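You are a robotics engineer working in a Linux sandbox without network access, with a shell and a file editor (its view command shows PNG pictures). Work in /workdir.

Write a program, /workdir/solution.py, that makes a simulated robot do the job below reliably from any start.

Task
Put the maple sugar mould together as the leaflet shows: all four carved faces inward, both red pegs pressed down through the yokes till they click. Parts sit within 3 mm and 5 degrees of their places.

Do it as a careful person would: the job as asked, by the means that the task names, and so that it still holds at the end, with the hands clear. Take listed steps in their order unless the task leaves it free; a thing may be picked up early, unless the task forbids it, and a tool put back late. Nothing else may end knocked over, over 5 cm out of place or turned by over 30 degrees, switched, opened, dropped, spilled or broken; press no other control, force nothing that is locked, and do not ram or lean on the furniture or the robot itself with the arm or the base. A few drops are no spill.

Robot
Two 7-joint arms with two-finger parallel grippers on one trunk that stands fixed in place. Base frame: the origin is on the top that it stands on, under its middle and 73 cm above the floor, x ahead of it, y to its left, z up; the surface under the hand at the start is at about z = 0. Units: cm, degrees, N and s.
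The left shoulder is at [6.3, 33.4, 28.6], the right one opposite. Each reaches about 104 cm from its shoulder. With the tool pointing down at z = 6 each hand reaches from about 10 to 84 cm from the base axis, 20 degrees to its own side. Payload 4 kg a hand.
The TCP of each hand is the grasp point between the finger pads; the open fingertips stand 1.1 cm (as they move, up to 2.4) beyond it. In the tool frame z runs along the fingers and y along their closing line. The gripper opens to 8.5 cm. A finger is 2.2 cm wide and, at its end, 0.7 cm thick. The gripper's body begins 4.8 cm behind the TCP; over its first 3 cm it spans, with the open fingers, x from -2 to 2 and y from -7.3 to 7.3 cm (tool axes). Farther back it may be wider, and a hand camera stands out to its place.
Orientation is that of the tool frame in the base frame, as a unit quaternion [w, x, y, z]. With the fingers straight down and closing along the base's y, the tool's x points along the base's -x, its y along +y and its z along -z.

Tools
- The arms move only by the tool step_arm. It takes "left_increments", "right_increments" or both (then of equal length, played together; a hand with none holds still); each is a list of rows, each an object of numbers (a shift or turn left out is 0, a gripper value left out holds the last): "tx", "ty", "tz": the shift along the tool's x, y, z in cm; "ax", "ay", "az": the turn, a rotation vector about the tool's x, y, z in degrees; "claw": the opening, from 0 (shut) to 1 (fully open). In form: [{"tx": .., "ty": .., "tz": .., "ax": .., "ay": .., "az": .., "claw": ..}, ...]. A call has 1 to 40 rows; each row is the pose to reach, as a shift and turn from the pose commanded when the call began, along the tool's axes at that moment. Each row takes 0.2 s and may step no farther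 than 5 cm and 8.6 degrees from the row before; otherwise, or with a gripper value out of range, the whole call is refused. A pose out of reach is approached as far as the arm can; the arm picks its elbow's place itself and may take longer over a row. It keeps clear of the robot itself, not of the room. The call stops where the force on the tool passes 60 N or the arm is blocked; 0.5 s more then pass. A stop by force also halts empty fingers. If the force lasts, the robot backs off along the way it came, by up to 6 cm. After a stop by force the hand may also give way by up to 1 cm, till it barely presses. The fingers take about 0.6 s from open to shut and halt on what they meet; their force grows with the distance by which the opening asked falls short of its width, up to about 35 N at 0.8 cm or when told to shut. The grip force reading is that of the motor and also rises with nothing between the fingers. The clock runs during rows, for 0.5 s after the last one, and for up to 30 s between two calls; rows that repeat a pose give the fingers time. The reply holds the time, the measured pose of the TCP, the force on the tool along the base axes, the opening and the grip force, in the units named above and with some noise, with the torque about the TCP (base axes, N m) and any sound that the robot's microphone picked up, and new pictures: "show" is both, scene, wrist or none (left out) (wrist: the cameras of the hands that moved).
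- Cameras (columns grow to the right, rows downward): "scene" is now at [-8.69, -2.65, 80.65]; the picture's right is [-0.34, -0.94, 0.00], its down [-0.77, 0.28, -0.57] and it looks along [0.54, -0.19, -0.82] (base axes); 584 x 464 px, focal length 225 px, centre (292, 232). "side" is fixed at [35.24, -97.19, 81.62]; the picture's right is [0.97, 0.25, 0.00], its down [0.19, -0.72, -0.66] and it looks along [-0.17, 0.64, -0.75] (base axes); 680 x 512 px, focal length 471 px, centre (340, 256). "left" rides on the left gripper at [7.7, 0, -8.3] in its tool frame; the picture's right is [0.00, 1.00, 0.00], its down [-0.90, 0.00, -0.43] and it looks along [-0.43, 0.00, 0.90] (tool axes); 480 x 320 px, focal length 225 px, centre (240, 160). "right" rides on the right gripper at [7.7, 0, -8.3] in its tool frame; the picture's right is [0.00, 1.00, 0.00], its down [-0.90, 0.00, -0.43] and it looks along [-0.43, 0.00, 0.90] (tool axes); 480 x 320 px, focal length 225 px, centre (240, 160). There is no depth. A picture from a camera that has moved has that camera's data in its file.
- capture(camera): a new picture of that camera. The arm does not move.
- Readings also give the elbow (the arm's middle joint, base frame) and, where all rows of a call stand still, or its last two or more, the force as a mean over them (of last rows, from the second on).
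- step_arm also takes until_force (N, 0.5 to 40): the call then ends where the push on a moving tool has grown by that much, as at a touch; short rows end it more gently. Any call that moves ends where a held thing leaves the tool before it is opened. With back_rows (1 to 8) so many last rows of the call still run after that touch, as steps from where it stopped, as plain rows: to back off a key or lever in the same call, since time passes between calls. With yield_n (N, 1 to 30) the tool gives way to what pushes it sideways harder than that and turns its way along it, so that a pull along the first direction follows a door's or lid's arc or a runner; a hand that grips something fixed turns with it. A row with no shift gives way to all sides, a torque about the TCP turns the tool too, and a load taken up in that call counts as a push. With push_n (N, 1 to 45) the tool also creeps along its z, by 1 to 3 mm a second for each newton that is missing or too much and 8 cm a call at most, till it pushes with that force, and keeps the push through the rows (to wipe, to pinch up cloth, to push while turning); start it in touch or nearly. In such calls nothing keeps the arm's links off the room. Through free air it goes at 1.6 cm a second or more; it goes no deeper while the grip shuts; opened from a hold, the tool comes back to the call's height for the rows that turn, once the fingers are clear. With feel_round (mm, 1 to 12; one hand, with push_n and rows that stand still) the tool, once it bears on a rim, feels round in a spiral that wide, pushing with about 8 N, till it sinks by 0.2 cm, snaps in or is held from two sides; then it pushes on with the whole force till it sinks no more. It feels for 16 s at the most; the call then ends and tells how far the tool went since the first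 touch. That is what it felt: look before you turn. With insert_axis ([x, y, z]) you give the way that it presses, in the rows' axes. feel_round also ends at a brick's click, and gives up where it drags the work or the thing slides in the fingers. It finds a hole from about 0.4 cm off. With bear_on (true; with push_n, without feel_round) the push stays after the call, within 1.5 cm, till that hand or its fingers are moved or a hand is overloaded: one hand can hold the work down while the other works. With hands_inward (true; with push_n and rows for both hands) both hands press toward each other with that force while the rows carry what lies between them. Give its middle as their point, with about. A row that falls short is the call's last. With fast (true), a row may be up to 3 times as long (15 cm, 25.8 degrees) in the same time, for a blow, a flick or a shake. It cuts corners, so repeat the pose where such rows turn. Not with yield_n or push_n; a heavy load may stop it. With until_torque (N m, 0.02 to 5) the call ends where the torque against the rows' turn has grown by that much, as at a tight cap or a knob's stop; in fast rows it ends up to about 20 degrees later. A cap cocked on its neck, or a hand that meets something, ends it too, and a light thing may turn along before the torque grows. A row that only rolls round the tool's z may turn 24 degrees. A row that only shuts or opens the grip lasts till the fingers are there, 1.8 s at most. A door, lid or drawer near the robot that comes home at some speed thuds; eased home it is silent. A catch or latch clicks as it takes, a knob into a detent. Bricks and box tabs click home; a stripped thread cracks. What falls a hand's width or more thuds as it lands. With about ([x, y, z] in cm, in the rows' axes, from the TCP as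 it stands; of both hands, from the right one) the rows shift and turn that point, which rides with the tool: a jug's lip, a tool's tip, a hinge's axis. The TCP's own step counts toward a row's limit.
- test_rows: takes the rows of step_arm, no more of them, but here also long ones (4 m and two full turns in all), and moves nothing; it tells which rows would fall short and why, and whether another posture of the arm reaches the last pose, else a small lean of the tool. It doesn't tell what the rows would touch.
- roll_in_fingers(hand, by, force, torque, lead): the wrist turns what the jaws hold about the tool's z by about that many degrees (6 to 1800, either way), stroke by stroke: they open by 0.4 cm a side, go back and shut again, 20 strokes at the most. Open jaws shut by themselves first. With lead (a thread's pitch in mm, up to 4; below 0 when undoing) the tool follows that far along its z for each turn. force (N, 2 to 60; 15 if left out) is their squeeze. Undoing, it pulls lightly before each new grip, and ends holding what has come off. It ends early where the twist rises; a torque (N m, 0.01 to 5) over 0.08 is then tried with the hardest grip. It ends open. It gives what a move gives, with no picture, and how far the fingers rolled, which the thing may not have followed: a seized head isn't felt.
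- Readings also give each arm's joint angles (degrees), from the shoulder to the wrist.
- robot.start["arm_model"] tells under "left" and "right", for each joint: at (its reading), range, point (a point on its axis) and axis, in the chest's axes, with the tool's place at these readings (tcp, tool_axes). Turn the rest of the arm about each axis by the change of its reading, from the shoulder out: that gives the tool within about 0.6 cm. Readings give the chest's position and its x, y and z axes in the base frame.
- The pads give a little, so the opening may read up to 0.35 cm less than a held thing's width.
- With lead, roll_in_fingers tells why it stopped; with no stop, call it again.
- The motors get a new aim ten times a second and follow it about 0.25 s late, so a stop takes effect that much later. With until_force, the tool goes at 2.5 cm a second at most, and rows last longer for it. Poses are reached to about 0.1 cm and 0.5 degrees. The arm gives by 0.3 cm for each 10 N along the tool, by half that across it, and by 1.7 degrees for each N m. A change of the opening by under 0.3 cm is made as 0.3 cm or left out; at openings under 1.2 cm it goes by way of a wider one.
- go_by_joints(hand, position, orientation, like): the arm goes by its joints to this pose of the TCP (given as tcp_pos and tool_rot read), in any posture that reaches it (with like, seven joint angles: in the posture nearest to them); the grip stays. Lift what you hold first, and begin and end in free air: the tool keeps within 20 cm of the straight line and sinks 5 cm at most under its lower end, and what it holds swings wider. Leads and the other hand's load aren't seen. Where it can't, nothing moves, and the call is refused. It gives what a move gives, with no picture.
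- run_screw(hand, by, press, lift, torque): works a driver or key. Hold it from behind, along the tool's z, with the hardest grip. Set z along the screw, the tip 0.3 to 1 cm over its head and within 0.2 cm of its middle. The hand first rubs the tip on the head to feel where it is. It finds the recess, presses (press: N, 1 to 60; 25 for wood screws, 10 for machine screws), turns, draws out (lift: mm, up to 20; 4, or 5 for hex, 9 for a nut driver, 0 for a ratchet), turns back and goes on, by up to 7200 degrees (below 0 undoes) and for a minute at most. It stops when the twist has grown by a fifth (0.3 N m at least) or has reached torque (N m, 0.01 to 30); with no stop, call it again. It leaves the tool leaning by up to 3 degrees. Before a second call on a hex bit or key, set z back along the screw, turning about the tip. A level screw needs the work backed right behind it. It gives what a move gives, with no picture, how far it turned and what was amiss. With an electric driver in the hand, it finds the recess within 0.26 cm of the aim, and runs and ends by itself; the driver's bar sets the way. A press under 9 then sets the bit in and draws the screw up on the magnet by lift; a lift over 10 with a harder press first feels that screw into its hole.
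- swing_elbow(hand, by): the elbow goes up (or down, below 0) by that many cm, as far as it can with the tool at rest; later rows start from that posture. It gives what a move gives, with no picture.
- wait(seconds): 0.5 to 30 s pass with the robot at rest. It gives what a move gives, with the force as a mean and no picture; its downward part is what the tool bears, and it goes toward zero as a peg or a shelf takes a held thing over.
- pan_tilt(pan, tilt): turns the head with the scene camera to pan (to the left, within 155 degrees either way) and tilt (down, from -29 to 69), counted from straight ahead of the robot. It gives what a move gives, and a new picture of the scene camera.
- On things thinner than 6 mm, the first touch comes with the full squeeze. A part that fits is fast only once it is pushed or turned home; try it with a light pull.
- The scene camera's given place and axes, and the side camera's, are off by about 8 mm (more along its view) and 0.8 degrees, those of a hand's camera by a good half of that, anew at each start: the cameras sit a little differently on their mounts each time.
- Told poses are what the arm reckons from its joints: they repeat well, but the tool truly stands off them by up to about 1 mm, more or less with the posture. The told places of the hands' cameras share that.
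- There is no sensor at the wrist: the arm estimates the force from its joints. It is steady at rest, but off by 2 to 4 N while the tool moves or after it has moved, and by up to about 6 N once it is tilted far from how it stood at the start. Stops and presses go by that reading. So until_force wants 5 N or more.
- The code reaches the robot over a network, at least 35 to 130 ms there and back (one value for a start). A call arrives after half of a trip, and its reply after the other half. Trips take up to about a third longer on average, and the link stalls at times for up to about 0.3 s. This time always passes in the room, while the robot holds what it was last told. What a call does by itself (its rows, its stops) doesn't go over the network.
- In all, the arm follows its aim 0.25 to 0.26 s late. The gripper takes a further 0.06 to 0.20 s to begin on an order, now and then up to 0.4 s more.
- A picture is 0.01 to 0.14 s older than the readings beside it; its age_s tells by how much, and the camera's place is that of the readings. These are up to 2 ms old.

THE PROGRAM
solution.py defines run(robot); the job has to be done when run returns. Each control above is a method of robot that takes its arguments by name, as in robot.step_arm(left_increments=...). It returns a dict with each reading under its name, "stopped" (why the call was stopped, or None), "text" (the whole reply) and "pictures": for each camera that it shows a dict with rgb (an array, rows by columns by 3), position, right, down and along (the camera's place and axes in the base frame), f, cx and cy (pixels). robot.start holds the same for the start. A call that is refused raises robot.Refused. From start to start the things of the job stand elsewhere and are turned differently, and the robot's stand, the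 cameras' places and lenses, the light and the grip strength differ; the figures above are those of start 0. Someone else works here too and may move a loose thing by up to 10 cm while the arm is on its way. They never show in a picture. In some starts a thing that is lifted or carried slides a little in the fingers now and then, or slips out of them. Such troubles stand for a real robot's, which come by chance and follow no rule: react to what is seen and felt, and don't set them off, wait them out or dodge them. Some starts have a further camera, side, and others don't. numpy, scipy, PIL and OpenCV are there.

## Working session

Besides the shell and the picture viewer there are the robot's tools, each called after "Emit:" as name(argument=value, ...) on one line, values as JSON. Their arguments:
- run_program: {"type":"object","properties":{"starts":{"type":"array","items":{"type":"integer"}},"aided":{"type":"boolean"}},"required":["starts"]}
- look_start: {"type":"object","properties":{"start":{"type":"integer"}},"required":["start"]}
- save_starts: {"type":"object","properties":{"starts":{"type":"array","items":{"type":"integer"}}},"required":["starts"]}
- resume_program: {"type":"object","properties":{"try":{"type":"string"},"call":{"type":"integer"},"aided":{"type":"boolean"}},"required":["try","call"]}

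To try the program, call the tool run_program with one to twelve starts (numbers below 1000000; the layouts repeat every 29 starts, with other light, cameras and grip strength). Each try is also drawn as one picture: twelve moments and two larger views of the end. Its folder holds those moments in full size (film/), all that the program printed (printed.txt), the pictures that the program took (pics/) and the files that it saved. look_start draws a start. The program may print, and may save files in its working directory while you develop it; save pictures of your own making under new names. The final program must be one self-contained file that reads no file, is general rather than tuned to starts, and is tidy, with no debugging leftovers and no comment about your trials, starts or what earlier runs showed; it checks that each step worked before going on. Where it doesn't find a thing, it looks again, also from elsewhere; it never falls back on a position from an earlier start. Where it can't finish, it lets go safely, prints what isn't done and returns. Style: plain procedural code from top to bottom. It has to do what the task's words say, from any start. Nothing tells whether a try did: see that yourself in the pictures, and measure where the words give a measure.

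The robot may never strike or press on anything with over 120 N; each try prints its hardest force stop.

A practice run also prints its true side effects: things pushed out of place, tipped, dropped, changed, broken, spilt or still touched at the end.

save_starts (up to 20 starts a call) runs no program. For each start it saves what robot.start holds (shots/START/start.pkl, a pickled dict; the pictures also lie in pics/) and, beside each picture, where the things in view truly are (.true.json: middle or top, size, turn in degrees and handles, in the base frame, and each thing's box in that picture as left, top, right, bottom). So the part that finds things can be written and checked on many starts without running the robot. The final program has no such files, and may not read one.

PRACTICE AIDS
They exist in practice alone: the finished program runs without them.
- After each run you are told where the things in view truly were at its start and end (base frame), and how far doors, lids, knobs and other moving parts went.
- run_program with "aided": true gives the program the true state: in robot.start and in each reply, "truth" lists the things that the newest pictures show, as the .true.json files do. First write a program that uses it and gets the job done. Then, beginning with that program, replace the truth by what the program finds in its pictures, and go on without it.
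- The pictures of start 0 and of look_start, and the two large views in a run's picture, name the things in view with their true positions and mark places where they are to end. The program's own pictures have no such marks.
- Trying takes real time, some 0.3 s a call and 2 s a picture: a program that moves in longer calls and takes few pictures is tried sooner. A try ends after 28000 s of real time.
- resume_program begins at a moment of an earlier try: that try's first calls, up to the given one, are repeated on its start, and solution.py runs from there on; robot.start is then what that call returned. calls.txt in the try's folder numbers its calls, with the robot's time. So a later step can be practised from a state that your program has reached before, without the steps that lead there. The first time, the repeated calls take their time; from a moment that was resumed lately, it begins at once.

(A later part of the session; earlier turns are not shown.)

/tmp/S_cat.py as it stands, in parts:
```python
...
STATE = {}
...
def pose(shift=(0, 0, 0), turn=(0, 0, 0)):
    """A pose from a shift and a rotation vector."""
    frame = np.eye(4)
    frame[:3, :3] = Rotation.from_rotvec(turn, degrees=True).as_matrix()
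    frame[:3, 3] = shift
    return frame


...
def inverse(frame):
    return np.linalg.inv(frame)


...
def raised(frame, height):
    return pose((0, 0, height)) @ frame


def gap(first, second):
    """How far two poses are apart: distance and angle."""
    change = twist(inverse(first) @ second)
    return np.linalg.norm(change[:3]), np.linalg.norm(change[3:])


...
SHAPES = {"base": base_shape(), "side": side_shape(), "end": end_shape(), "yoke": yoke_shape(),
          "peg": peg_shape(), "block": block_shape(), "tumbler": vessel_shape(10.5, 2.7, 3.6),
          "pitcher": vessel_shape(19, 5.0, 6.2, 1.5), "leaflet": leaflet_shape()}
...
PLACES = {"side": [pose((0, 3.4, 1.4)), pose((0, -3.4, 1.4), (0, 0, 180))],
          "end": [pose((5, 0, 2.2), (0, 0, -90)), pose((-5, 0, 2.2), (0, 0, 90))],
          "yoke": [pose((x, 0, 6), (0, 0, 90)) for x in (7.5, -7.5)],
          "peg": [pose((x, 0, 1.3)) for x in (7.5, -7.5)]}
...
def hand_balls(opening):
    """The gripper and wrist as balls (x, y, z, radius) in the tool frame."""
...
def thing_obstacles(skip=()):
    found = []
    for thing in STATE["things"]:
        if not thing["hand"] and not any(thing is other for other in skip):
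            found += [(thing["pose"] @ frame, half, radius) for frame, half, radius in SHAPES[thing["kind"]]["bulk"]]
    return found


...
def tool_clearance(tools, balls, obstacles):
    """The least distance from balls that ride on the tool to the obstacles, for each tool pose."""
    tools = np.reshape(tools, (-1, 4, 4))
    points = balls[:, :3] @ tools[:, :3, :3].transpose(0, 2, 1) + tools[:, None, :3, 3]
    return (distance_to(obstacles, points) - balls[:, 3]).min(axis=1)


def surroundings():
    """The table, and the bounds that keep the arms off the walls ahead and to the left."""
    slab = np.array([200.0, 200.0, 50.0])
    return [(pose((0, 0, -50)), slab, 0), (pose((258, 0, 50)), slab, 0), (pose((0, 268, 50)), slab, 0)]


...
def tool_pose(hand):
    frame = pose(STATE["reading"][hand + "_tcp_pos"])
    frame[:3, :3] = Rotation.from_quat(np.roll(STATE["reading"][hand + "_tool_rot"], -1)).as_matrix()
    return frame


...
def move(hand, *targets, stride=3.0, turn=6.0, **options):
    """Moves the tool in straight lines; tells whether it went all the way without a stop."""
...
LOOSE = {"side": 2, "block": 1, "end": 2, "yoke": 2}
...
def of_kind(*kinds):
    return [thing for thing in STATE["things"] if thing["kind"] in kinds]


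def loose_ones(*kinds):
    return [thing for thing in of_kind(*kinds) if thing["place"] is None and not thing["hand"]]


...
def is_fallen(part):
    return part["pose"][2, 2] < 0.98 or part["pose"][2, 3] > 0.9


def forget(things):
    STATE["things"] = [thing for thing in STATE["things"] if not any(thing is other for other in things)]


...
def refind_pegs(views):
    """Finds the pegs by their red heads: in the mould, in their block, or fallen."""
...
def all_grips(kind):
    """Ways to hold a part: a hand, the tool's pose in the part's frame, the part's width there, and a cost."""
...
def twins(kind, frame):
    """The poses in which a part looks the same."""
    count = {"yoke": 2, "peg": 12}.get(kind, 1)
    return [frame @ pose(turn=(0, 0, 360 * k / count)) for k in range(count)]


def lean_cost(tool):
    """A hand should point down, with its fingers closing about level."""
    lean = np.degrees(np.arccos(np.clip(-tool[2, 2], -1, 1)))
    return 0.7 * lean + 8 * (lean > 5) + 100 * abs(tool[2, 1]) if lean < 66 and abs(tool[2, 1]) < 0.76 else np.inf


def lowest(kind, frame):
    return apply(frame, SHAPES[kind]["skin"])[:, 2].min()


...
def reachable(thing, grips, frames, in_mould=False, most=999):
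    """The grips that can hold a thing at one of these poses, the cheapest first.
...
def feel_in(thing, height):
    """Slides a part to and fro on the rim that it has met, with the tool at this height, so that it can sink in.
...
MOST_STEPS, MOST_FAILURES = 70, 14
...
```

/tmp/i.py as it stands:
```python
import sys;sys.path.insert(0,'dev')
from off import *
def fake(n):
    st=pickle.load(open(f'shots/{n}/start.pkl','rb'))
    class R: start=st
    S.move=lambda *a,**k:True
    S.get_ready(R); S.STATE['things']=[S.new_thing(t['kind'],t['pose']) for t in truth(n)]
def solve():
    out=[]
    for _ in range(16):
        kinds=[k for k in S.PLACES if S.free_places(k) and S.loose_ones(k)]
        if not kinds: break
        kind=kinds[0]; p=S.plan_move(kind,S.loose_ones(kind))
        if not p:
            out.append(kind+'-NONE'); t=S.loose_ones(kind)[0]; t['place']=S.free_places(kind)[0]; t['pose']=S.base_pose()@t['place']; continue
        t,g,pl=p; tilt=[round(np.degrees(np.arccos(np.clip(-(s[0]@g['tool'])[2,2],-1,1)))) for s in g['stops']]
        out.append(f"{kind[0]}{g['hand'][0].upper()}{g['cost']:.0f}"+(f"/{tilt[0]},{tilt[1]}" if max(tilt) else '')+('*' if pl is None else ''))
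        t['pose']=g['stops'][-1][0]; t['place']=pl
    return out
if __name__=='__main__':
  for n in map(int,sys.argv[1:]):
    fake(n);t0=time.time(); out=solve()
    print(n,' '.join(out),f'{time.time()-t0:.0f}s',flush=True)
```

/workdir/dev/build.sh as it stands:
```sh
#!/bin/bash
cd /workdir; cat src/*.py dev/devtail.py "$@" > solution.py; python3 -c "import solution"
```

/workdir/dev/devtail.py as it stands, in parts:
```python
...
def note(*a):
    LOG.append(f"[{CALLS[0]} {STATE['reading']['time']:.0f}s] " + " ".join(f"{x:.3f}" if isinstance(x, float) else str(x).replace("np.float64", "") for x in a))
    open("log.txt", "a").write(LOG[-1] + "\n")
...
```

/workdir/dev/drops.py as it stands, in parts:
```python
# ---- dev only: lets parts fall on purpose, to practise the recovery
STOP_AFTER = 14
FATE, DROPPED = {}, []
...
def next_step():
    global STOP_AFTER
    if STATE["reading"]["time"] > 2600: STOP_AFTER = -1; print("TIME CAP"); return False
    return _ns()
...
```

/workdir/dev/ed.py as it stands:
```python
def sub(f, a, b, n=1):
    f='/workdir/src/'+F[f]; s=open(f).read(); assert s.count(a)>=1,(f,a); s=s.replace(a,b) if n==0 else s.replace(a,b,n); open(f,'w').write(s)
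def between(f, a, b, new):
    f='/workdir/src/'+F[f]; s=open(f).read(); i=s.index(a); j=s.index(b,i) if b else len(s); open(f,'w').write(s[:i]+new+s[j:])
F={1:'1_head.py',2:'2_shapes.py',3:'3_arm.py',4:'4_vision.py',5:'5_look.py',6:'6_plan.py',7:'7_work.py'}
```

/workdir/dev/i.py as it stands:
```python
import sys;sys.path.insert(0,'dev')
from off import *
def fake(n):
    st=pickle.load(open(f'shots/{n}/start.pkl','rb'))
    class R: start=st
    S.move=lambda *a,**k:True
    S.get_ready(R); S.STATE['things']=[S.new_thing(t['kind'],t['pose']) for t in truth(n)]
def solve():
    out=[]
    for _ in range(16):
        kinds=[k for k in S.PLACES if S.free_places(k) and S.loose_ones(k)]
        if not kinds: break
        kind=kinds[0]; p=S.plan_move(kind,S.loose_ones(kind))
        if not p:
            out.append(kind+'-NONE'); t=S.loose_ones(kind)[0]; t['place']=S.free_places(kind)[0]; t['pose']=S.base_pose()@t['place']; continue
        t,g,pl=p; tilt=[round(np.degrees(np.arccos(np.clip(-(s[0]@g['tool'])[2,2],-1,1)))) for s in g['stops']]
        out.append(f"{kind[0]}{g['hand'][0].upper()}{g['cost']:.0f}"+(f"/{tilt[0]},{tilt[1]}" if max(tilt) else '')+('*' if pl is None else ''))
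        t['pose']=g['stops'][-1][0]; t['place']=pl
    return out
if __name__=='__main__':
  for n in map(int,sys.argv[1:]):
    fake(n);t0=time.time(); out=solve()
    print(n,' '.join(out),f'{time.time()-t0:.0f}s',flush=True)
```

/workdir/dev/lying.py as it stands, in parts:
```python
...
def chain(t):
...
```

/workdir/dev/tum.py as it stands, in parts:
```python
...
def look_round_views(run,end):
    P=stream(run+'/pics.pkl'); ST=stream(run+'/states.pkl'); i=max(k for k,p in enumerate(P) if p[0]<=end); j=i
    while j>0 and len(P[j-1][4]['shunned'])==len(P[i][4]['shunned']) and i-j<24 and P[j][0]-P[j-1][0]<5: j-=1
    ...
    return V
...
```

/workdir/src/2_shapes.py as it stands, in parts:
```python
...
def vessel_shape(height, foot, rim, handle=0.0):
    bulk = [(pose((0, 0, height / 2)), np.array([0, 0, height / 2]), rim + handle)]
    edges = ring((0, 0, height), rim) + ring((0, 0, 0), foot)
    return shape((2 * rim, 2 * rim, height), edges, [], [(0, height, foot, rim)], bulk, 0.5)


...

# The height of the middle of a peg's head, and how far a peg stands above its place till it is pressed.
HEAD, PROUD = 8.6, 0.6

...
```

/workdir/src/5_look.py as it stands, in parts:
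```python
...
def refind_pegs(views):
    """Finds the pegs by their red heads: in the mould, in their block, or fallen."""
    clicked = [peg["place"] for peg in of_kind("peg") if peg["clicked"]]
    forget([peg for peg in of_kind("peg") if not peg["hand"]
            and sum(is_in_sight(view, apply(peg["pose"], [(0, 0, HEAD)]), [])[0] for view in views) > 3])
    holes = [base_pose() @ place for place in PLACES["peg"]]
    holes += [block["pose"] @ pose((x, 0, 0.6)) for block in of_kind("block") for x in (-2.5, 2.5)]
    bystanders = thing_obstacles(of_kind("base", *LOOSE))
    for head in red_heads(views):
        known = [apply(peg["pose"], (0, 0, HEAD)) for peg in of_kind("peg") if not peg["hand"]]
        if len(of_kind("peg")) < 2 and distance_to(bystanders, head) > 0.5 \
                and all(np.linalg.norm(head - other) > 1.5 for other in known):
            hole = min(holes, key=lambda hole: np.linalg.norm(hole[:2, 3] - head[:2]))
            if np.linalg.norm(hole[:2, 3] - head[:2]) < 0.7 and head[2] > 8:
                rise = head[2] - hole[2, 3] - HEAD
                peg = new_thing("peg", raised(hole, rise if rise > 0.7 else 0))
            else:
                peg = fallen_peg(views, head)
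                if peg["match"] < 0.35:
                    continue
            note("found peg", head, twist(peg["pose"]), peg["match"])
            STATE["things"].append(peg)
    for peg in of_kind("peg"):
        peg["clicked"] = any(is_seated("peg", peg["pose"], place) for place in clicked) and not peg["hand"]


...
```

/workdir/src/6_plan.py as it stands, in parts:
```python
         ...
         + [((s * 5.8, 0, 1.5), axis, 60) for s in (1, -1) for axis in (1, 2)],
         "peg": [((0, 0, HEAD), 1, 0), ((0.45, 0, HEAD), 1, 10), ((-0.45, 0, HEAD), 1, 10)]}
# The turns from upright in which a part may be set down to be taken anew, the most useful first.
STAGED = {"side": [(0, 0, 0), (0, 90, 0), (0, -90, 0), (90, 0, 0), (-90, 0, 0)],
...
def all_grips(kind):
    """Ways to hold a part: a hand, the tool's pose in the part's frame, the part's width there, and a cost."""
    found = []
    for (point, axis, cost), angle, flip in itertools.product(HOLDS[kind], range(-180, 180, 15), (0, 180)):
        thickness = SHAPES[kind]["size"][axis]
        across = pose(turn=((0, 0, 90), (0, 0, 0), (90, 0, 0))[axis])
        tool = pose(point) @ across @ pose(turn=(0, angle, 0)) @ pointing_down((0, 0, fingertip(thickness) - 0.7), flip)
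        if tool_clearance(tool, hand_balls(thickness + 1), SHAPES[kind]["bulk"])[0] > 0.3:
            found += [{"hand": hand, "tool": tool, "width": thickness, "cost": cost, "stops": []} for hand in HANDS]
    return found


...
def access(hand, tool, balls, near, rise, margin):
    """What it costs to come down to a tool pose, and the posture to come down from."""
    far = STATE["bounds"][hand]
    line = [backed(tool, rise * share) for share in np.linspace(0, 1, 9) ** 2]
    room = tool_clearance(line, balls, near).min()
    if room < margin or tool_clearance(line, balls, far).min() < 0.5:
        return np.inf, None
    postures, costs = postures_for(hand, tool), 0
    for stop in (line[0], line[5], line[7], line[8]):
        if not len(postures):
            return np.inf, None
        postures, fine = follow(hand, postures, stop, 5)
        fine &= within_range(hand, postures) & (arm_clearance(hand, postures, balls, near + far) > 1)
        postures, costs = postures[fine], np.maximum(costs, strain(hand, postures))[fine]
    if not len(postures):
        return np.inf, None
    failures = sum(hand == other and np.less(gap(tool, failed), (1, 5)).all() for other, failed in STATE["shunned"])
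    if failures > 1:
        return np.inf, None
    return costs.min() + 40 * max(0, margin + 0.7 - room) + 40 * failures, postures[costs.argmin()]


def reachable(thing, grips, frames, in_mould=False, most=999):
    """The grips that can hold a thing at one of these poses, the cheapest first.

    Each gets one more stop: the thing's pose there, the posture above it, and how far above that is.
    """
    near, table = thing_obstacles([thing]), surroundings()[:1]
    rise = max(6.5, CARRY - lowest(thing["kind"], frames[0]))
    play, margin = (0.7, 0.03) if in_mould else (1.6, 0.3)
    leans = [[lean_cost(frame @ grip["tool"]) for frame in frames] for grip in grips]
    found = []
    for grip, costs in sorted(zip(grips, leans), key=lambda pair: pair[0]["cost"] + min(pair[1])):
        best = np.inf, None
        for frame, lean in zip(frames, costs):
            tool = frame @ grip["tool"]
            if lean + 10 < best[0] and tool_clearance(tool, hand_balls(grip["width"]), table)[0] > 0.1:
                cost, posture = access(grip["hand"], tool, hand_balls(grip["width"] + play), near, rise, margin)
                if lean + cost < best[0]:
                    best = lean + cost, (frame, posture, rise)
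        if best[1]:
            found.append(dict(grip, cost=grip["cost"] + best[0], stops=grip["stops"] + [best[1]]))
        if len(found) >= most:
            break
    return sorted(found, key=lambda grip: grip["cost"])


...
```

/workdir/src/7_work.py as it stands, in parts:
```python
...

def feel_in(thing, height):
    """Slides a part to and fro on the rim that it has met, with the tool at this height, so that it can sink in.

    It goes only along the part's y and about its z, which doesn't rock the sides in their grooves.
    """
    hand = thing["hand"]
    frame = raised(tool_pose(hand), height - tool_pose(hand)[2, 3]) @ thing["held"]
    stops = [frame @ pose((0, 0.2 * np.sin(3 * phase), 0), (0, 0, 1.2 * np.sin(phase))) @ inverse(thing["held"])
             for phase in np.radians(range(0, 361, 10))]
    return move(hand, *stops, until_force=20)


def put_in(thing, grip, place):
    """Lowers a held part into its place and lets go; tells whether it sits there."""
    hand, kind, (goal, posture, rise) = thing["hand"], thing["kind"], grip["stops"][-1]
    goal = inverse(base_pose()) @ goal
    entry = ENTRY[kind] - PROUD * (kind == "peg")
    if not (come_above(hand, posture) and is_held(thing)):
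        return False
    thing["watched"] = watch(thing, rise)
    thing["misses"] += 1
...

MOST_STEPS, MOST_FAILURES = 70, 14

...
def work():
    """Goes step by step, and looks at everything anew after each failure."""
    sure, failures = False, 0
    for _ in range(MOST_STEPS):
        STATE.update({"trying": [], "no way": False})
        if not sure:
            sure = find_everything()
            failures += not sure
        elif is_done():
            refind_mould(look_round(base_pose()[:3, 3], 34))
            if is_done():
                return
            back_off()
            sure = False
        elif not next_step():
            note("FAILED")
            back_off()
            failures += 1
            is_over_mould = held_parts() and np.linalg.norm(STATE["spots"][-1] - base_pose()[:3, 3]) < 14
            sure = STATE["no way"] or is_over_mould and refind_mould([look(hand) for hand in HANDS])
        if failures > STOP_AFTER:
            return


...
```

```bash
cd /workdir/dev && python3 - <<'E'
from ed import *
sub(2,'''    bulk = [(pose((0, 0, height / 2)), np.array([0, 0, height / 2]), rim + handle)]
''','''    bulk = [(pose((0, 0, height / 6)), np.array([0, 0, height / 6]), (2 * foot + rim) / 3),
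            (pose((0, 0, height * 2 / 3)), np.array([0, 0, height / 3]), rim + handle)]
''')
sub(5,'''    bystanders = thing_obstacles(of_kind("base", *LOOSE))''','''    bystanders = thing_obstacles(of_kind("base", "pitcher", *LOOSE))''')
sub(5,'''                if peg["match"] < 0.35:''','''                if peg["match"] < 0.55:''')
sub(6,'''         "peg": [((0, 0, HEAD), 1, 0), ((0.45, 0, HEAD), 1, 10), ((-0.45, 0, HEAD), 1, 10)]}''',
'''         "peg": [((0, 0, HEAD), 1, 0), ((0.45, 0, HEAD), 1, 10), ((-0.45, 0, HEAD), 1, 10)]
         + [((s * 0.35, 0, z), 1, 60) for s in (1, -1) for z in (5, 2)]}''')
sub(6,'''        thickness = SHAPES[kind]["size"][axis]
''','''        thickness = SHAFT if kind == "peg" and point[2] < HEAD else SHAPES[kind]["size"][axis]
''')
sub(2,'''# The height of the middle of a peg's head, and how far a peg stands above its place till it is pressed.
HEAD, PROUD = 8.6, 0.6''','''# A peg: the height of its head's middle, its shaft's width, and how high it stands in its place till it is pressed.
HEAD, SHAFT, PROUD = 8.6, 0.8, 0.6''')
between(6,'''    failures = sum(hand == other''','''def reachable''','''    gaps = np.reshape([gap(tool, failed) for other, failed in STATE["shunned"] if other == hand], (-1, 2))
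    if (gaps < (1, 5)).all(axis=1).sum() > 1:
        return np.inf, None
    failures = 25 * (gaps < (1, 5)).all(axis=1).sum() + 15 * (gaps[:, 0] < 5).sum()
    return costs.min() + 40 * max(0, margin + 0.7 - room) + failures, postures[costs.argmin()]


''')
between(7,'def feel_in(','def put_in','''def feel_in(thing, height):
    """Slides a part to and fro on the rim that it has met, with the tool at this height, so that it can sink in.

    All but a peg go only along their y and about their z, which doesn't rock the sides in their grooves.
    """
    hand, phases = thing["hand"], np.radians(np.arange(0, 361, 10))
    frame = raised(tool_pose(hand), height - tool_pose(hand)[2, 3]) @ thing["held"]
    along, across, turn = (0.2, 0.2, 0) if thing["kind"] == "peg" else (0, 0.2, 1.2)
    stops = [frame @ pose((x, y, 0), (0, 0, yaw)) @ inverse(thing["held"])
             for x, y, yaw in np.sin(phases[:, None] * [4, 3, 1]) * [along, across, turn]]
    return move(hand, *stops, until_force=20)


''')
sub(7,'''            failures += 1
''','''            failures += 0.25 if STATE["no way"] else 1
''')
sub(7,"MOST_STEPS, MOST_FAILURES = 70, 14","MOST_STEPS, MOST_FAILURES = 120, 20")
E
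cat > /tmp/pg.py <<'E'
import sys; sys.path.insert(0,'/workdir/dev')
from tum import *
from lying import chain
S.note=print
for run,end in (('runs/016_start8',335),('runs/016_start5',382)):
    V=look_round_views(run,end)
    for t in S.STATE["things"]:
        if t["place"] is not None: t["place"] = next(q for q in S.PLACES[t["kind"]] if np.allclose(q, t["place"]))
    S.forget([t for t in S.loose_ones('peg')]); S.refind_pegs(V)
    for t in S.loose_ones('peg'):
        if S.is_fallen(t): t0=time.time(); print(chain(t),time.time()-t0)
E
cd ..; OMP_NUM_THREADS=1 python3 /tmp/pg.py
```

```text
found peg [43.367 -1.452  1.625] [ 38.082  -8.091   0.424 -37.378  78.817  40.893] 0.7315138973506188
found peg [ 35.216 -35.748   9.3  ] [  35.25   -35.742    0.625    0.009   -0.013 -105.52 ] 0.0
['pushl14', 'L124/25,60'] 4.38241720199585
found peg [20.598  0.58   9.979] [ 20.619   0.587   1.28    0.08    0.028 -86.357] 0.0
found peg [ 41.109 -22.926   1.642] [ 36.8   -30.278   0.411 -42.804  76.939  46.789] 0.7370168172753497
['R29/0,0'] 3.7895348072052
['pushl10', 'L18/5,5*0', 'R121/40,45'] 23.386979341506958
```

```bash
cd /workdir && cat > /tmp/pg.py <<'E'
import sys; sys.path.insert(0,'/workdir/dev')
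from tum import *
for run,end in (('runs/016_start8',335),):
    V=look_round_views(run,end)
    for t in S.STATE["things"]:
        if t["place"] is not None: t["place"] = next(q for q in S.PLACES[t["kind"]] if np.allclose(q, t["place"]))
    S.forget([t for t in S.loose_ones('peg')]); S.refind_pegs(V)
    t=[t for t in S.loose_ones('peg') if S.is_fallen(t)][0]
    G=[g for g in S.all_grips('peg') if g['width']<1]; print(len(G), S.lowest('peg',t['pose']))
    near=S.thing_obstacles([t]); out=[]
    for g in G[::2]:
        for f in S.twins('peg',t['pose']):
            tool=f@g['tool']
            if S.lean_cost(tool)<60: out.append((round(S.lean_cost(tool)),S.tool_clearance(tool,S.hand_balls(.8),S.surroundings()[:1])[0].round(2),S.tool_clearance([S.raised(tool,h) for h in (0,3,6,12)],S.hand_balls(2.4),near).min().round(2)))
    print(sorted(out,key=lambda o:-o[2])[:20])
    print(len(S.reachable(t,G,S.twins('peg',t['pose']))))
E
OMP_NUM_THREADS=1 python3 /tmp/pg.py | sed 's/np.float64//g'
```

```text
312 0.12225163725174365
[(54, (-0.34), (3.19)), (54, (-4.19), (3.19)), (54, (-4.19), (3.19)), (54, (-0.34), (3.19)), (54, (-4.89), (3.13)), (54, (-1.04), (3.13)), (54, (-1.04), (3.13)), (54, (-4.89), (3.13)), (43, (-0.34), (3.05)), (43, (-0.52), (3.05)), (43, (-0.52), (3.05)), (43, (-0.34), (3.05)), (43, (-1.21), (2.99)), (43, (-1.04), (2.99)), (43, (-1.04), (2.99)), (43, (-1.21), (2.99)), (33, (-0.25), (2.98)), (33, (-0.25), (2.98)), (33, (-0.95), (2.92)), (33, (-0.95), (2.92))]
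0
```

```bash
cd /workdir && sed -i 's/> 2600: STOP/> 3300: STOP/; s/^STOP_AFTER = 14/STOP_AFTER = 16/' dev/drops.py && dev/build.sh dev/drops.py && tail -3 solution.py | cut -c1-150
```

```text
    if STATE["reading"]["time"] > 3300: STOP_AFTER = -1; print("TIME CAP"); return False
    return _ns()
SALT, CHANCE, WHERE = 1, dict(side=0.3, end=0.35, yoke=0.35, peg=0.4), [0.3, 0.35, 0.35]
```

Emit:
run_program(starts=[3,19,20,21,23,26,28,11,6,9,8,22])

```text
start 3: the program ran to its end; ended at 3711 s after 893 calls; force stops 0; side effects: none; picture: runs/017_start3/film.png
truly, at the start (base frame, cm): mould base middle [19.5, -17.8, 1.1], turned 157.0 degrees; mould side middle [26.2, 10.1, 3.3], turned -71.0 degrees; mould end middle [30.4, -33.4, 3.9], turned -65.0 degrees; notched yoke middle [15.3, -53.6, 1.5], turned -84.0 degrees; mould side middle [35.8, 18.6, 3.3], turned -102.0 degrees; mould end middle [17.9, -38.6, 3.9], turned -115.0 degrees; notched yoke middle [30.1, -50.9, 1.5], turned -20.0 degrees; locking peg middle [37.5, -48.2, 5.3], turned 92.0 degrees; locking peg middle [37.7, -53.2, 5.3], turned 92.0 degrees; plastic tumbler middle [54.0, -53.0, 5.3], turned 90.0 degrees; water pitcher middle [51.2, -17.1, 9.5], turned 120.0 degrees; plastic tumbler middle [51.0, -44.0, 5.3], turned 90.0 degrees; peg block middle [37.6, -50.7, 1.6], turned -88.0 degrees; plastic tumbler middle [54.0, -35.0, 5.3], turned 90.0 degrees; leaflet middle [51.2, 20.1, 13.3], turned -86.0 degrees
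truly, at the end (base frame, cm): mould base middle [19.5, -17.9, 1.1], turned 157.0 degrees; mould side middle [18.2, -21.1, 4.7], turned 157.0 degrees; mould end middle [52.8, -27.4, 0.7], turned 121.0 degrees; notched yoke middle [15.3, -53.6, 1.5], turned -84.0 degrees; mould side middle [20.9, -14.8, 4.7], turned -23.0 degrees; mould end middle [24.2, -19.9, 6.1], turned -113.0 degrees; notched yoke middle [30.1, -50.9, 1.5], turned -20.0 degrees; locking peg middle [37.5, -48.2, 5.3], turned 92.0 degrees; locking peg middle [37.7, -53.2, 5.3], turned 92.0 degrees; cubby 11 door middle [17.9, 77.1, 37.8], turned to 0.0 degrees (shut 0.0, open 95.0); cubby 12 door middle [47.9, 77.1, 37.8], turned to 0.0 degrees (shut 0.0, open 95.0); peg block middle [37.6, -50.7, 1.6], turned -88.0 degrees; plastic tumbler middle [51.0, -44.0, 5.3], turned 90.0 degrees; plastic tumbler middle [54.0, -53.0, 5.3], turned 90.0 degrees; plastic tumbler middle [54.2, -35.1, 5.3], turned 88.0 degrees; cubby 7 door middle [17.9, 77.1, 67.8], turned to 0.0 degrees (shut 0.0, open 95.0)
truly, parts that move: cubby 12 door turns from 0 (shut) to 95 (open) degrees: 0 at the start, 0 to 0 on the way, 0 at the end; cubby 11 door turns from 0 (shut) to 95 (open) degrees: 0 at the start, 0 to 0 on the way, 0 at the end; cubby 7 door turns from 0 (shut) to 95 (open) degrees: 0 at the start, 0 to 0 on the way, 0 at the end
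TIME CAP
Not done: 1 of the 2 ends not in place.
Not done: 2 of the 2 yokes not in place.
Not done: 2 of the 2 pegs not in place.

start 19: the program ran to its end; ended at 2128 s after 801 calls; force stops 0; side effects: none; picture: runs/017_start19/film.png
truly, at the start (base frame, cm): mould base middle [19.0, 11.1, 1.1], turned 73.0 degrees; mould side middle [20.4, 40.7, 3.3], turned -109.0 degrees; mould end middle [12.5, -11.8, 3.9], turned -106.0 degrees; notched yoke middle [20.2, -24.6, 1.5], turned 111.0 degrees; mould side middle [31.7, 31.2, 3.3], turned -97.0 degrees; mould end middle [27.1, -16.0, 3.9], turned -129.0 degrees; notched yoke middle [31.0, -29.3, 1.5], turned 167.0 degrees; locking peg middle [42.5, -21.4, 5.3], turned 91.0 degrees; locking peg middle [42.5, -26.4, 5.3], turned 91.0 degrees; water pitcher middle [51.2, 2.9, 9.5], turned 120.0 degrees; plastic tumbler middle [51.0, -24.0, 5.3], turned 90.0 degrees; plastic tumbler middle [54.0, -33.0, 5.3], turned 90.0 degrees; plastic tumbler middle [54.0, -15.0, 5.3], turned 90.0 degrees; peg block middle [42.5, -23.9, 1.6], turned -89.0 degrees; leaflet middle [47.5, 40.5, 13.3], turned -94.0 degrees
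truly, at the end (base frame, cm): mould base middle [18.9, 11.1, 1.1], turned 73.0 degrees; mould side middle [15.7, 12.1, 4.7], turned 73.0 degrees; mould end middle [17.6, 6.3, 6.1], turned 163.0 degrees; notched yoke middle [21.1, 18.4, 7.5], turned 73.0 degrees; mould side middle [22.2, 10.2, 4.7], turned -107.0 degrees; mould end middle [20.4, 15.9, 6.1], turned -17.0 degrees; notched yoke middle [16.8, 4.0, 7.5], turned 73.0 degrees; locking peg middle [21.1, 18.4, 6.1], turned -126.0 degrees; locking peg middle [16.8, 4.0, 6.1], turned 62.0 degrees; leaflet middle [47.5, 40.5, 13.3], turned -94.0 degrees; plastic tumbler middle [54.0, -33.0, 5.3], turned 90.0 degrees; peg block middle [42.5, -23.9, 1.6], turned -90.0 degrees; plastic tumbler middle [51.0, -24.0, 5.3], turned 90.0 degrees
The mould is together.

start 20: the program ran to its end; ended at 2646 s after 897 calls; force stops 0; side effects: none; picture: runs/017_start20/film.png
truly, at the start (base frame, cm): mould base middle [15.2, -3.5, 1.1], turned 94.0 degrees; mould side middle [20.7, 19.5, 3.3], turned -104.0 degrees; mould end middle [28.2, -35.0, 3.9], turned -115.0 degrees; notched yoke middle [30.7, -57.9, 1.5], turned -49.0 degrees; mould side middle [33.9, 21.0, 3.3], turned -76.0 degrees; mould end middle [13.0, -48.3, 3.9], turned -79.0 degrees; notched yoke middle [25.9, -22.3, 1.5], turned -2.0 degrees; locking peg middle [32.7, -43.5, 5.3], turned 99.0 degrees; locking peg middle [33.4, -48.4, 5.3], turned 99.0 degrees; plastic tumbler middle [54.0, -53.0, 5.3], turned 90.0 degrees; plastic tumbler middle [51.0, -44.0, 5.3], turned 90.0 degrees; water pitcher middle [51.2, -17.1, 9.5], turned 120.0 degrees; plastic tumbler middle [54.0, -35.0, 5.3], turned 90.0 degrees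; peg block middle [33.0, -45.9, 1.6], turned -81.0 degrees; leaflet middle [48.7, 19.8, 13.3], turned -90.0 degrees
truly, at the end (base frame, cm): mould base middle [15.4, -3.4, 1.1], turned 94.0 degrees; mould side middle [18.8, -3.1, 4.7], turned -86.0 degrees; mould end middle [15.8, -8.4, 6.1], turned -176.0 degrees; notched yoke middle [14.9, 4.1, 7.5], turned -86.0 degrees; mould side middle [12.0, -3.6, 4.7], turned 94.0 degrees; mould end middle [15.1, 1.6, 6.1], turned 4.0 degrees; notched yoke middle [16.0, -10.8, 7.5], turned 94.0 degrees; locking peg middle [15.9, -10.8, 6.1], turned 100.0 degrees; locking peg middle [14.9, 4.1, 6.1], turned 94.0 degrees; cubby 11 door middle [17.9, 77.1, 37.8], turned to 0.0 degrees (shut 0.0, open 95.0); cubby 12 door middle [47.9, 77.1, 37.8], turned to 0.0 degrees (shut 0.0, open 95.0); peg block middle [33.0, -45.9, 1.6], turned -81.0 degrees; plastic tumbler middle [51.0, -44.0, 5.3], turned 90.0 degrees; plastic tumbler middle [54.0, -53.0, 5.3], turned 90.0 degrees; plastic tumbler middle [54.0, -35.0, 5.3], turned 90.0 degrees; leaflet middle [48.7, 19.8, 13.3], turned -90.0 degrees
truly, parts that move: cubby 12 door turns from 0 (shut) to 95 (open) degrees: 0 at the start, 0 to 0 on the way, 0 at the end; cubby 11 door turns from 0 (shut) to 95 (open) degrees: 0 at the start, 0 to 0 on the way, 0 at the end
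The mould is together.

start 21: the program ran to its end; ended at 3478 s after 1009 calls; force stops 0; side effects: none; picture: runs/017_start21/film.png
truly, at the start (base frame, cm): mould base middle [24.4, 21.9, 1.1], turned 174.0 degrees; mould side middle [27.1, 41.1, 3.3], turned -82.0 degrees; mould end middle [27.7, 4.8, 3.9], turned -77.0 degrees; notched yoke middle [17.0, 0.3, 1.5], turned -74.0 degrees; mould side middle [34.8, 43.0, 3.3], turned -102.0 degrees; mould end middle [11.8, -13.6, 3.9], turned -77.0 degrees; notched yoke middle [16.5, -20.3, 1.5], turned -173.0 degrees; locking peg middle [31.9, -24.0, 5.3], turned 81.0 degrees; locking peg middle [31.2, -29.0, 5.3], turned 81.0 degrees; plastic tumbler middle [54.0, -5.0, 5.3], turned 90.0 degrees; plastic tumbler middle [51.0, -14.0, 5.3], turned 90.0 degrees; water pitcher middle [51.2, 12.9, 9.5], turned 120.0 degrees; plastic tumbler middle [54.0, -23.0, 5.3], turned 90.0 degrees; leaflet middle [56.4, 50.0, 13.3], turned -92.0 degrees; peg block middle [31.6, -26.5, 1.6], turned -99.0 degrees
truly, at the end (base frame, cm): mould base middle [24.4, 21.7, 1.1], turned 174.0 degrees; mould side middle [24.7, 25.1, 4.7], turned -6.0 degrees; mould end middle [19.4, 22.2, 6.1], turned 84.0 degrees; notched yoke middle [40.8, 14.7, 5.6], turned -117.0 degrees; mould side middle [24.1, 18.3, 4.7], turned 174.0 degrees; mould end middle [29.4, 21.2, 6.1], turned -96.0 degrees; notched yoke middle [31.9, 20.9, 7.5], turned 174.0 degrees; locking peg middle [31.9, -24.0, 5.3], turned 81.0 degrees; locking peg middle [31.2, -29.0, 5.3], turned 81.0 degrees; leaflet middle [56.4, 50.0, 13.3], turned -92.0 degrees; peg block middle [31.6, -26.5, 1.6], turned -99.0 degrees
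TIME CAP
Not done: 1 of the 2 yokes not in place.
Not done: 2 of the 2 pegs not in place.

start 23: the program ran to its end; ended at 1862 s after 649 calls; force stops 0; side effects: none; picture: runs/017_start23/film.png
truly, at the start (base frame, cm): mould base middle [26.4, 15.1, 1.1], turned -88.0 degrees; mould side middle [23.5, 38.1, 3.3], turned -59.0 degrees; mould end middle [14.4, -11.8, 3.9], turned -61.0 degrees; notched yoke middle [16.6, -22.2, 1.5], turned -45.0 degrees; mould side middle [35.8, 30.4, 3.3], turned -90.0 degrees; mould end middle [25.4, -21.8, 3.9], turned -59.0 degrees; notched yoke middle [8.6, 3.2, 1.5], turned 12.0 degrees; locking peg middle [33.8, -25.5, 5.3], turned 93.0 degrees; locking peg middle [34.1, -30.5, 5.3], turned 93.0 degrees; leaflet middle [53.4, 38.8, 13.3], turned -81.0 degrees; water pitcher middle [51.2, 2.9, 9.5], turned 120.0 degrees; plastic tumbler middle [54.0, -15.0, 5.3], turned 90.0 degrees; plastic tumbler middle [51.0, -24.0, 5.3], turned 90.0 degrees; plastic tumbler middle [54.0, -33.0, 5.3], turned 90.0 degrees; peg block middle [33.9, -28.0, 1.6], turned -87.0 degrees
truly, at the end (base frame, cm): mould base middle [26.4, 15.3, 1.1], turned -89.0 degrees; mould side middle [23.0, 15.3, 4.7], turned 90.0 degrees; mould end middle [26.5, 10.3, 6.1], turned -180.0 degrees; notched yoke middle [26.4, 7.7, 7.5], turned -90.0 degrees; mould side middle [29.8, 15.3, 4.7], turned -90.0 degrees; mould end middle [26.4, 20.3, 6.1], turned 1.0 degrees; notched yoke middle [26.4, 22.7, 7.5], turned 90.0 degrees; locking peg middle [26.4, 7.7, 6.1], turned 91.0 degrees; locking peg middle [26.4, 22.7, 6.1], turned -127.0 degrees; leaflet middle [53.4, 38.8, 13.3], turned -81.0 degrees; peg block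 middle [33.9, -28.0, 1.6], turned -87.0 degrees; plastic tumbler middle [54.0, -33.0, 5.3], turned 90.0 degrees
The mould is together.

start 26: the program ran to its end; ended at 1449 s after 529 calls; force stops 0; side effects: none; picture: runs/017_start26/film.png
truly, at the start (base frame, cm): mould base middle [24.7, 28.2, 1.1], turned -15.0 degrees; mould side middle [23.8, 50.8, 3.3], turned -105.0 degrees; mould end middle [12.7, 3.5, 3.9], turned -125.0 degrees; notched yoke middle [33.3, 6.8, 1.5], turned 98.0 degrees; mould side middle [35.5, 49.0, 3.3], turned -68.0 degrees; mould end middle [15.7, -4.6, 3.9], turned -83.0 degrees; notched yoke middle [41.0, -33.2, 1.5], turned 87.0 degrees; locking peg middle [38.5, -16.2, 5.3], turned 89.0 degrees; locking peg middle [38.4, -21.2, 5.3], turned 89.0 degrees; leaflet middle [54.3, 47.5, 13.3], turned -93.0 degrees; water pitcher middle [51.2, 12.9, 9.5], turned 120.0 degrees; plastic tumbler middle [54.0, -5.0, 5.3], turned 90.0 degrees; plastic tumbler middle [51.0, -14.0, 5.3], turned 90.0 degrees; peg block middle [38.5, -18.7, 1.6], turned -91.0 degrees; plastic tumbler middle [54.0, -23.0, 5.3], turned 90.0 degrees
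truly, at the end (base frame, cm): mould base middle [24.8, 28.3, 1.1], turned -15.0 degrees; mould side middle [23.9, 24.9, 4.7], turned 165.0 degrees; mould end middle [29.6, 26.9, 6.1], turned -105.0 degrees; notched yoke middle [17.5, 30.1, 7.5], turned 165.0 degrees; mould side middle [25.7, 31.5, 4.7], turned -15.0 degrees; mould end middle [20.0, 29.5, 6.1], turned 75.0 degrees; notched yoke middle [32.1, 26.3, 7.5], turned 165.0 degrees; locking peg middle [17.5, 30.1, 6.1], turned -15.0 degrees; locking peg middle [32.1, 26.3, 6.1], turned -15.0 degrees; leaflet middle [54.3, 47.5, 13.3], turned -93.0 degrees
The mould is together.

start 28: the program ran to its end; ended at 1623 s after 597 calls; force stops 0; side effects: none; picture: runs/017_start28/film.png
truly, at the start (base frame, cm): mould base middle [21.7, 18.8, 1.1], turned -86.0 degrees; mould side middle [19.2, 47.3, 3.3], turned -95.0 degrees; mould end middle [15.2, -9.3, 3.9], turned -99.0 degrees; notched yoke middle [26.8, -1.8, 1.5], turned -26.0 degrees; mould side middle [32.3, 32.0, 3.3], turned -91.0 degrees; mould end middle [20.5, -17.5, 3.9], turned -92.0 degrees; notched yoke middle [15.7, -22.2, 1.5], turned 13.0 degrees; locking peg middle [37.4, -24.9, 5.3], turned 78.0 degrees; locking peg middle [36.4, -29.8, 5.3], turned 78.0 degrees; water pitcher middle [46.2, 7.9, 9.5], turned 120.0 degrees; leaflet middle [46.5, 43.5, 13.3], turned -87.0 degrees; plastic tumbler middle [46.0, -19.0, 5.3], turned 90.0 degrees; plastic tumbler middle [49.0, -10.0, 5.3], turned 90.0 degrees; plastic tumbler middle [49.0, -28.0, 5.3], turned 90.0 degrees; peg block middle [36.9, -27.4, 1.6], turned -102.0 degrees
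truly, at the end (base frame, cm): mould base middle [21.8, 19.0, 1.1], turned -86.0 degrees; mould side middle [18.4, 18.7, 4.7], turned 94.0 degrees; mould end middle [21.4, 23.9, 6.1], turned 3.0 degrees; notched yoke middle [22.2, 11.4, 7.5], turned 94.0 degrees; mould side middle [25.1, 19.1, 4.7], turned -86.0 degrees; mould end middle [22.1, 14.0, 6.1], turned -177.0 degrees; notched yoke middle [21.2, 26.4, 7.5], turned -86.0 degrees; locking peg middle [22.2, 11.4, 6.1], turned 94.0 degrees; locking peg middle [21.2, 26.3, 6.1], turned -38.0 degrees; leaflet middle [46.5, 43.5, 13.3], turned -87.0 degrees; peg block middle [36.9, -27.4, 1.6], turned -102.0 degrees; plastic tumbler middle [49.0, -28.0, 5.3], turned 90.0 degrees
The mould is together.

start 11: the program ran to its end; ended at 1884 s after 641 calls; force stops 0; side effects: none; picture: runs/017_start11/film.png
truly, at the start (base frame, cm): mould base middle [15.0, 4.2, 1.1], turned -86.0 degrees; mould side middle [28.0, 20.4, 3.3], turned -89.0 degrees; mould end middle [31.9, -25.4, 3.9], turned -118.0 degrees; notched yoke middle [41.5, -59.8, 1.5], turned -72.0 degrees; mould side middle [39.4, 4.7, 3.3], turned -68.0 degrees; mould end middle [27.2, -44.5, 3.9], turned -87.0 degrees; notched yoke middle [24.4, -14.1, 1.5], turned 5.0 degrees; locking peg middle [36.3, -38.2, 5.3], turned 109.0 degrees; locking peg middle [37.9, -42.9, 5.3], turned 109.0 degrees; water pitcher middle [51.2, -17.1, 9.5], turned 120.0 degrees; leaflet middle [56.2, 16.8, 13.3], turned -89.0 degrees; plastic tumbler middle [51.0, -44.0, 5.3], turned 90.0 degrees; peg block middle [37.1, -40.5, 1.6], turned -71.0 degrees; plastic tumbler middle [54.0, -35.0, 5.3], turned 90.0 degrees; plastic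 tumbler middle [54.0, -53.0, 5.3], turned 90.0 degrees
truly, at the end (base frame, cm): mould base middle [15.0, 4.2, 1.1], turned -86.0 degrees; mould side middle [18.4, 4.5, 4.7], turned -86.0 degrees; mould end middle [15.3, -0.7, 6.1], turned -176.0 degrees; notched yoke middle [14.5, 11.7, 7.5], turned -86.0 degrees; mould side middle [11.6, 4.0, 4.7], turned 94.0 degrees; mould end middle [14.7, 9.2, 6.1], turned 4.0 degrees; notched yoke middle [15.5, -3.2, 7.5], turned 94.0 degrees; locking peg middle [14.5, 11.6, 6.1], turned 94.0 degrees; locking peg middle [15.5, -3.2, 6.1], turned 107.0 degrees; cubby 11 door middle [17.9, 77.1, 37.8], turned to 0.0 degrees (shut 0.0, open 95.0); cubby 12 door middle [47.9, 77.1, 37.8], turned to 0.0 degrees (shut 0.0, open 95.0); peg block middle [37.1, -40.5, 1.6], turned -71.0 degrees; plastic tumbler middle [51.0, -44.0, 5.3], turned 90.0 degrees; plastic tumbler middle [54.0, -53.0, 5.3], turned 90.0 degrees; plastic tumbler middle [54.0, -35.0, 5.3], turned 90.0 degrees
truly, parts that move: cubby 12 door turns from 0 (shut) to 95 (open) degrees: 0 at the start, 0 to 0 on the way, 0 at the end; cubby 11 door turns from 0 (shut) to 95 (open) degrees: 0 at the start, 0 to 0 on the way, 0 at the end
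The mould is together.

start 6: the program ran to its end; ended at 3521 s after 1032 calls; force stops 0; side effects: none; picture: runs/017_start6/film.png
truly, at the start (base frame, cm): mould base middle [21.6, 23.4, 1.1], turned -90.0 degrees; mould side middle [10.0, 52.7, 3.3], turned -110.0 degrees; mould end middle [17.0, -2.2, 3.9], turned -73.0 degrees; notched yoke middle [30.7, 3.3, 1.5], turned -96.0 degrees; mould side middle [34.0, 48.8, 3.3], turned -90.0 degrees; mould end middle [9.2, -12.8, 3.9], turned -117.0 degrees; notched yoke middle [27.5, -28.6, 1.5], turned 110.0 degrees; locking peg middle [32.8, -16.3, 5.3], turned 89.0 degrees; locking peg middle [32.7, -21.3, 5.3], turned 89.0 degrees; leaflet middle [49.6, 52.1, 13.3], turned -88.0 degrees; plastic tumbler middle [46.0, -9.0, 5.3], turned 90.0 degrees; plastic tumbler middle [49.0, 0.0, 5.3], turned 90.0 degrees; plastic tumbler middle [49.0, -18.0, 5.3], turned 90.0 degrees; water pitcher middle [46.2, 17.9, 9.5], turned 120.0 degrees; peg block middle [32.8, -18.8, 1.6], turned -91.0 degrees
truly, at the end (base frame, cm): mould base middle [21.6, 23.4, 1.1], turned -89.0 degrees; mould side middle [25.4, 23.4, 4.8], turned -89.0 degrees; mould end middle [21.6, 28.4, 6.1], turned 1.0 degrees; notched yoke middle [30.7, 3.3, 1.5], turned -96.0 degrees; mould side middle [18.2, 23.3, 4.7], turned 90.0 degrees; mould end middle [21.9, 17.7, 8.7], turned 160.0 degrees; notched yoke middle [27.5, -28.6, 1.5], turned 110.0 degrees; locking peg middle [32.8, -16.3, 5.3], turned 89.0 degrees; locking peg middle [32.7, -21.3, 5.3], turned 89.0 degrees; leaflet middle [49.6, 52.1, 13.3], turned -88.0 degrees; water pitcher middle [46.2, 17.9, 9.5], turned 120.0 degrees
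TIME CAP
Not done: 1 of the 2 ends not in place.
Not done: 2 of the 2 yokes not in place.
Not done: 2 of the 2 pegs not in place.

start 9: the program ran to its end; ended at 1943 s after 669 calls; force stops 0; side effects: none; picture: runs/017_start9/film.png
truly, at the start (base frame, cm): mould base middle [16.3, -14.8, 1.1], turned 14.0 degrees; mould side middle [21.2, 12.1, 3.3], turned -68.0 degrees; mould end middle [19.2, -37.1, 3.9], turned -115.0 degrees; notched yoke middle [4.4, -51.5, 1.5], turned -158.0 degrees; mould side middle [29.7, 17.2, 3.3], turned -100.0 degrees; mould end middle [32.4, -40.2, 3.9], turned -89.0 degrees; notched yoke middle [19.0, -61.8, 1.5], turned -164.0 degrees; locking peg middle [35.9, -48.2, 5.3], turned 63.0 degrees; locking peg middle [33.6, -52.7, 5.3], turned 63.0 degrees; plastic tumbler middle [49.0, -58.0, 5.3], turned 90.0 degrees; plastic tumbler middle [46.0, -49.0, 5.3], turned 90.0 degrees; peg block middle [34.8, -50.4, 1.6], turned -117.0 degrees; plastic tumbler middle [49.0, -40.0, 5.3], turned 90.0 degrees; water pitcher middle [46.2, -22.1, 9.5], turned 120.0 degrees; leaflet middle [49.6, 16.5, 13.3], turned -84.0 degrees
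truly, at the end (base frame, cm): mould base middle [16.3, -15.0, 1.1], turned 14.0 degrees; mould side middle [15.4, -11.6, 4.7], turned 14.0 degrees; mould end middle [21.1, -13.8, 6.1], turned -76.0 degrees; notched yoke middle [9.0, -16.7, 7.5], turned 14.0 degrees; mould side middle [17.1, -18.2, 4.7], turned -166.0 degrees; mould end middle [11.5, -16.2, 6.1], turned 104.0 degrees; notched yoke middle [23.6, -13.1, 7.5], turned -166.0 degrees; locking peg middle [23.6, -13.2, 6.1], turned 14.0 degrees; locking peg middle [9.0, -16.7, 6.1], turned -166.0 degrees; cubby 12 door middle [42.9, 72.1, 37.8], turned to 0.0 degrees (shut 0.0, open 95.0); cubby 11 door middle [12.9, 72.1, 37.8], turned to 0.0 degrees (shut 0.0, open 95.0); peg block middle [34.8, -50.4, 1.6], turned -117.0 degrees; plastic tumbler middle [46.0, -49.0, 5.3], turned 90.0 degrees; plastic tumbler middle [49.0, -58.0, 5.3], turned 90.0 degrees; plastic tumbler middle [49.0, -40.0, 5.3], turned 90.0 degrees; water pitcher middle [46.2, -22.1, 9.5], turned 120.0 degrees
truly, parts that move: cubby 12 door turns from 0 (shut) to 95 (open) degrees: 0 at the start, 0 to 0 on the way, 0 at the end; cubby 11 door turns from 0 (shut) to 95 (open) degrees: 0 at the start, 0 to 0 on the way, 0 at the end
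The mould is together.

start 8: the program ran to its end; ended at 1722 s after 613 calls; force stops 0; side effects: none; picture: runs/017_start8/film.png
truly, at the start (base frame, cm): mould base middle [15.7, 10.6, 1.1], turned -87.0 degrees; mould side middle [21.9, 34.3, 3.3], turned -75.0 degrees; mould end middle [23.3, -20.6, 3.9], turned -113.0 degrees; notched yoke middle [18.6, -12.7, 1.5], turned -106.0 degrees; mould side middle [36.5, 30.4, 3.3], turned -59.0 degrees; mould end middle [27.9, -27.7, 3.9], turned -90.0 degrees; notched yoke middle [36.5, -20.8, 1.5], turned -144.0 degrees; locking peg middle [36.7, -30.9, 5.3], turned 74.0 degrees; locking peg middle [35.3, -35.7, 5.3], turned 74.0 degrees; water pitcher middle [51.2, -2.1, 9.5], turned 120.0 degrees; plastic tumbler middle [51.0, -29.0, 5.3], turned 90.0 degrees; plastic tumbler middle [54.0, -20.0, 5.3], turned 90.0 degrees; plastic tumbler middle [54.0, -38.0, 5.3], turned 90.0 degrees; leaflet middle [55.5, 34.8, 13.3], turned -86.0 degrees; peg block middle [36.0, -33.3, 1.6], turned -106.0 degrees
truly, at the end (base frame, cm): mould base middle [15.7, 10.8, 1.1], turned -87.0 degrees; mould side middle [12.3, 10.6, 4.7], turned 93.0 degrees; mould end middle [15.4, 15.8, 6.1], turned 3.0 degrees; notched yoke middle [16.1, 3.3, 7.5], turned -87.0 degrees; mould side middle [19.0, 11.0, 4.7], turned -87.0 degrees; mould end middle [15.9, 5.8, 6.1], turned -177.0 degrees; notched yoke middle [15.2, 18.2, 7.5], turned 93.0 degrees; locking peg middle [15.2, 18.2, 6.1], turned -79.0 degrees; locking peg middle [16.0, 3.4, 6.1], turned 93.0 degrees; peg block middle [35.9, -33.3, 1.6], turned -105.0 degrees; leaflet middle [55.5, 34.8, 13.3], turned -86.0 degrees; plastic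 tumbler middle [54.0, -38.0, 5.3], turned 90.0 degrees; plastic tumbler middle [51.0, -29.0, 5.3], turned 90.0 degrees; cubby 11 door middle [17.9, 92.1, 37.8], turned to 0.0 degrees (shut 0.0, open 95.0)
truly, parts that move: cubby 11 door turns from 0 (shut) to 95 (open) degrees: 0 at the start, 0 to 0 on the way, 0 at the end
The mould is together.

start 22: the program ran to its end; ended at 2446 s after 818 calls; force stops 0; side effects: none; picture: runs/017_start22/film.png
truly, at the start (base frame, cm): mould base middle [27.9, 13.8, 1.1], turned -176.0 degrees; mould side middle [16.7, 36.4, 3.3], turned -113.0 degrees; mould end middle [26.4, -15.6, 3.9], turned -58.0 degrees; notched yoke middle [32.7, -35.0, 1.5], turned -4.0 degrees; mould side middle [36.8, 36.7, 3.3], turned -100.0 degrees; mould end middle [17.5, -26.9, 3.9], turned -79.0 degrees; notched yoke middle [16.0, 1.3, 1.5], turned -96.0 degrees; locking peg middle [37.1, -18.7, 5.3], turned 89.0 degrees; locking peg middle [37.0, -23.7, 5.3], turned 89.0 degrees; plastic tumbler middle [54.0, -15.0, 5.3], turned 90.0 degrees; plastic tumbler middle [51.0, -24.0, 5.3], turned 90.0 degrees; water pitcher middle [51.2, 2.9, 9.5], turned 120.0 degrees; peg block middle [37.1, -21.2, 1.6], turned -91.0 degrees; plastic tumbler middle [54.0, -33.0, 5.3], turned 90.0 degrees; leaflet middle [52.8, 41.2, 13.3], turned -90.0 degrees
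truly, at the end (base frame, cm): mould base middle [28.0, 13.5, 1.1], turned -177.0 degrees; mould side middle [28.2, 10.1, 4.7], turned -177.0 degrees; mould end middle [32.9, 13.8, 6.1], turned -87.0 degrees; notched yoke middle [35.4, 14.0, 7.5], turned 3.0 degrees; mould side middle [27.8, 16.9, 4.7], turned 3.0 degrees; mould end middle [23.0, 13.3, 6.1], turned 93.0 degrees; notched yoke middle [20.5, 13.1, 7.5], turned 3.0 degrees; locking peg middle [20.5, 13.1, 6.1], turned 3.0 degrees; locking peg middle [35.4, 14.0, 6.1], turned 21.0 degrees; leaflet middle [52.8, 41.2, 13.3], turned -90.0 degrees; plastic tumbler middle [54.0, -33.0, 5.3], turned 90.0 degrees; peg block middle [37.2, -21.3, 1.6], turned -90.0 degrees; plastic tumbler middle [51.0, -24.0, 5.3], turned 90.0 degrees
The mould is together.
```

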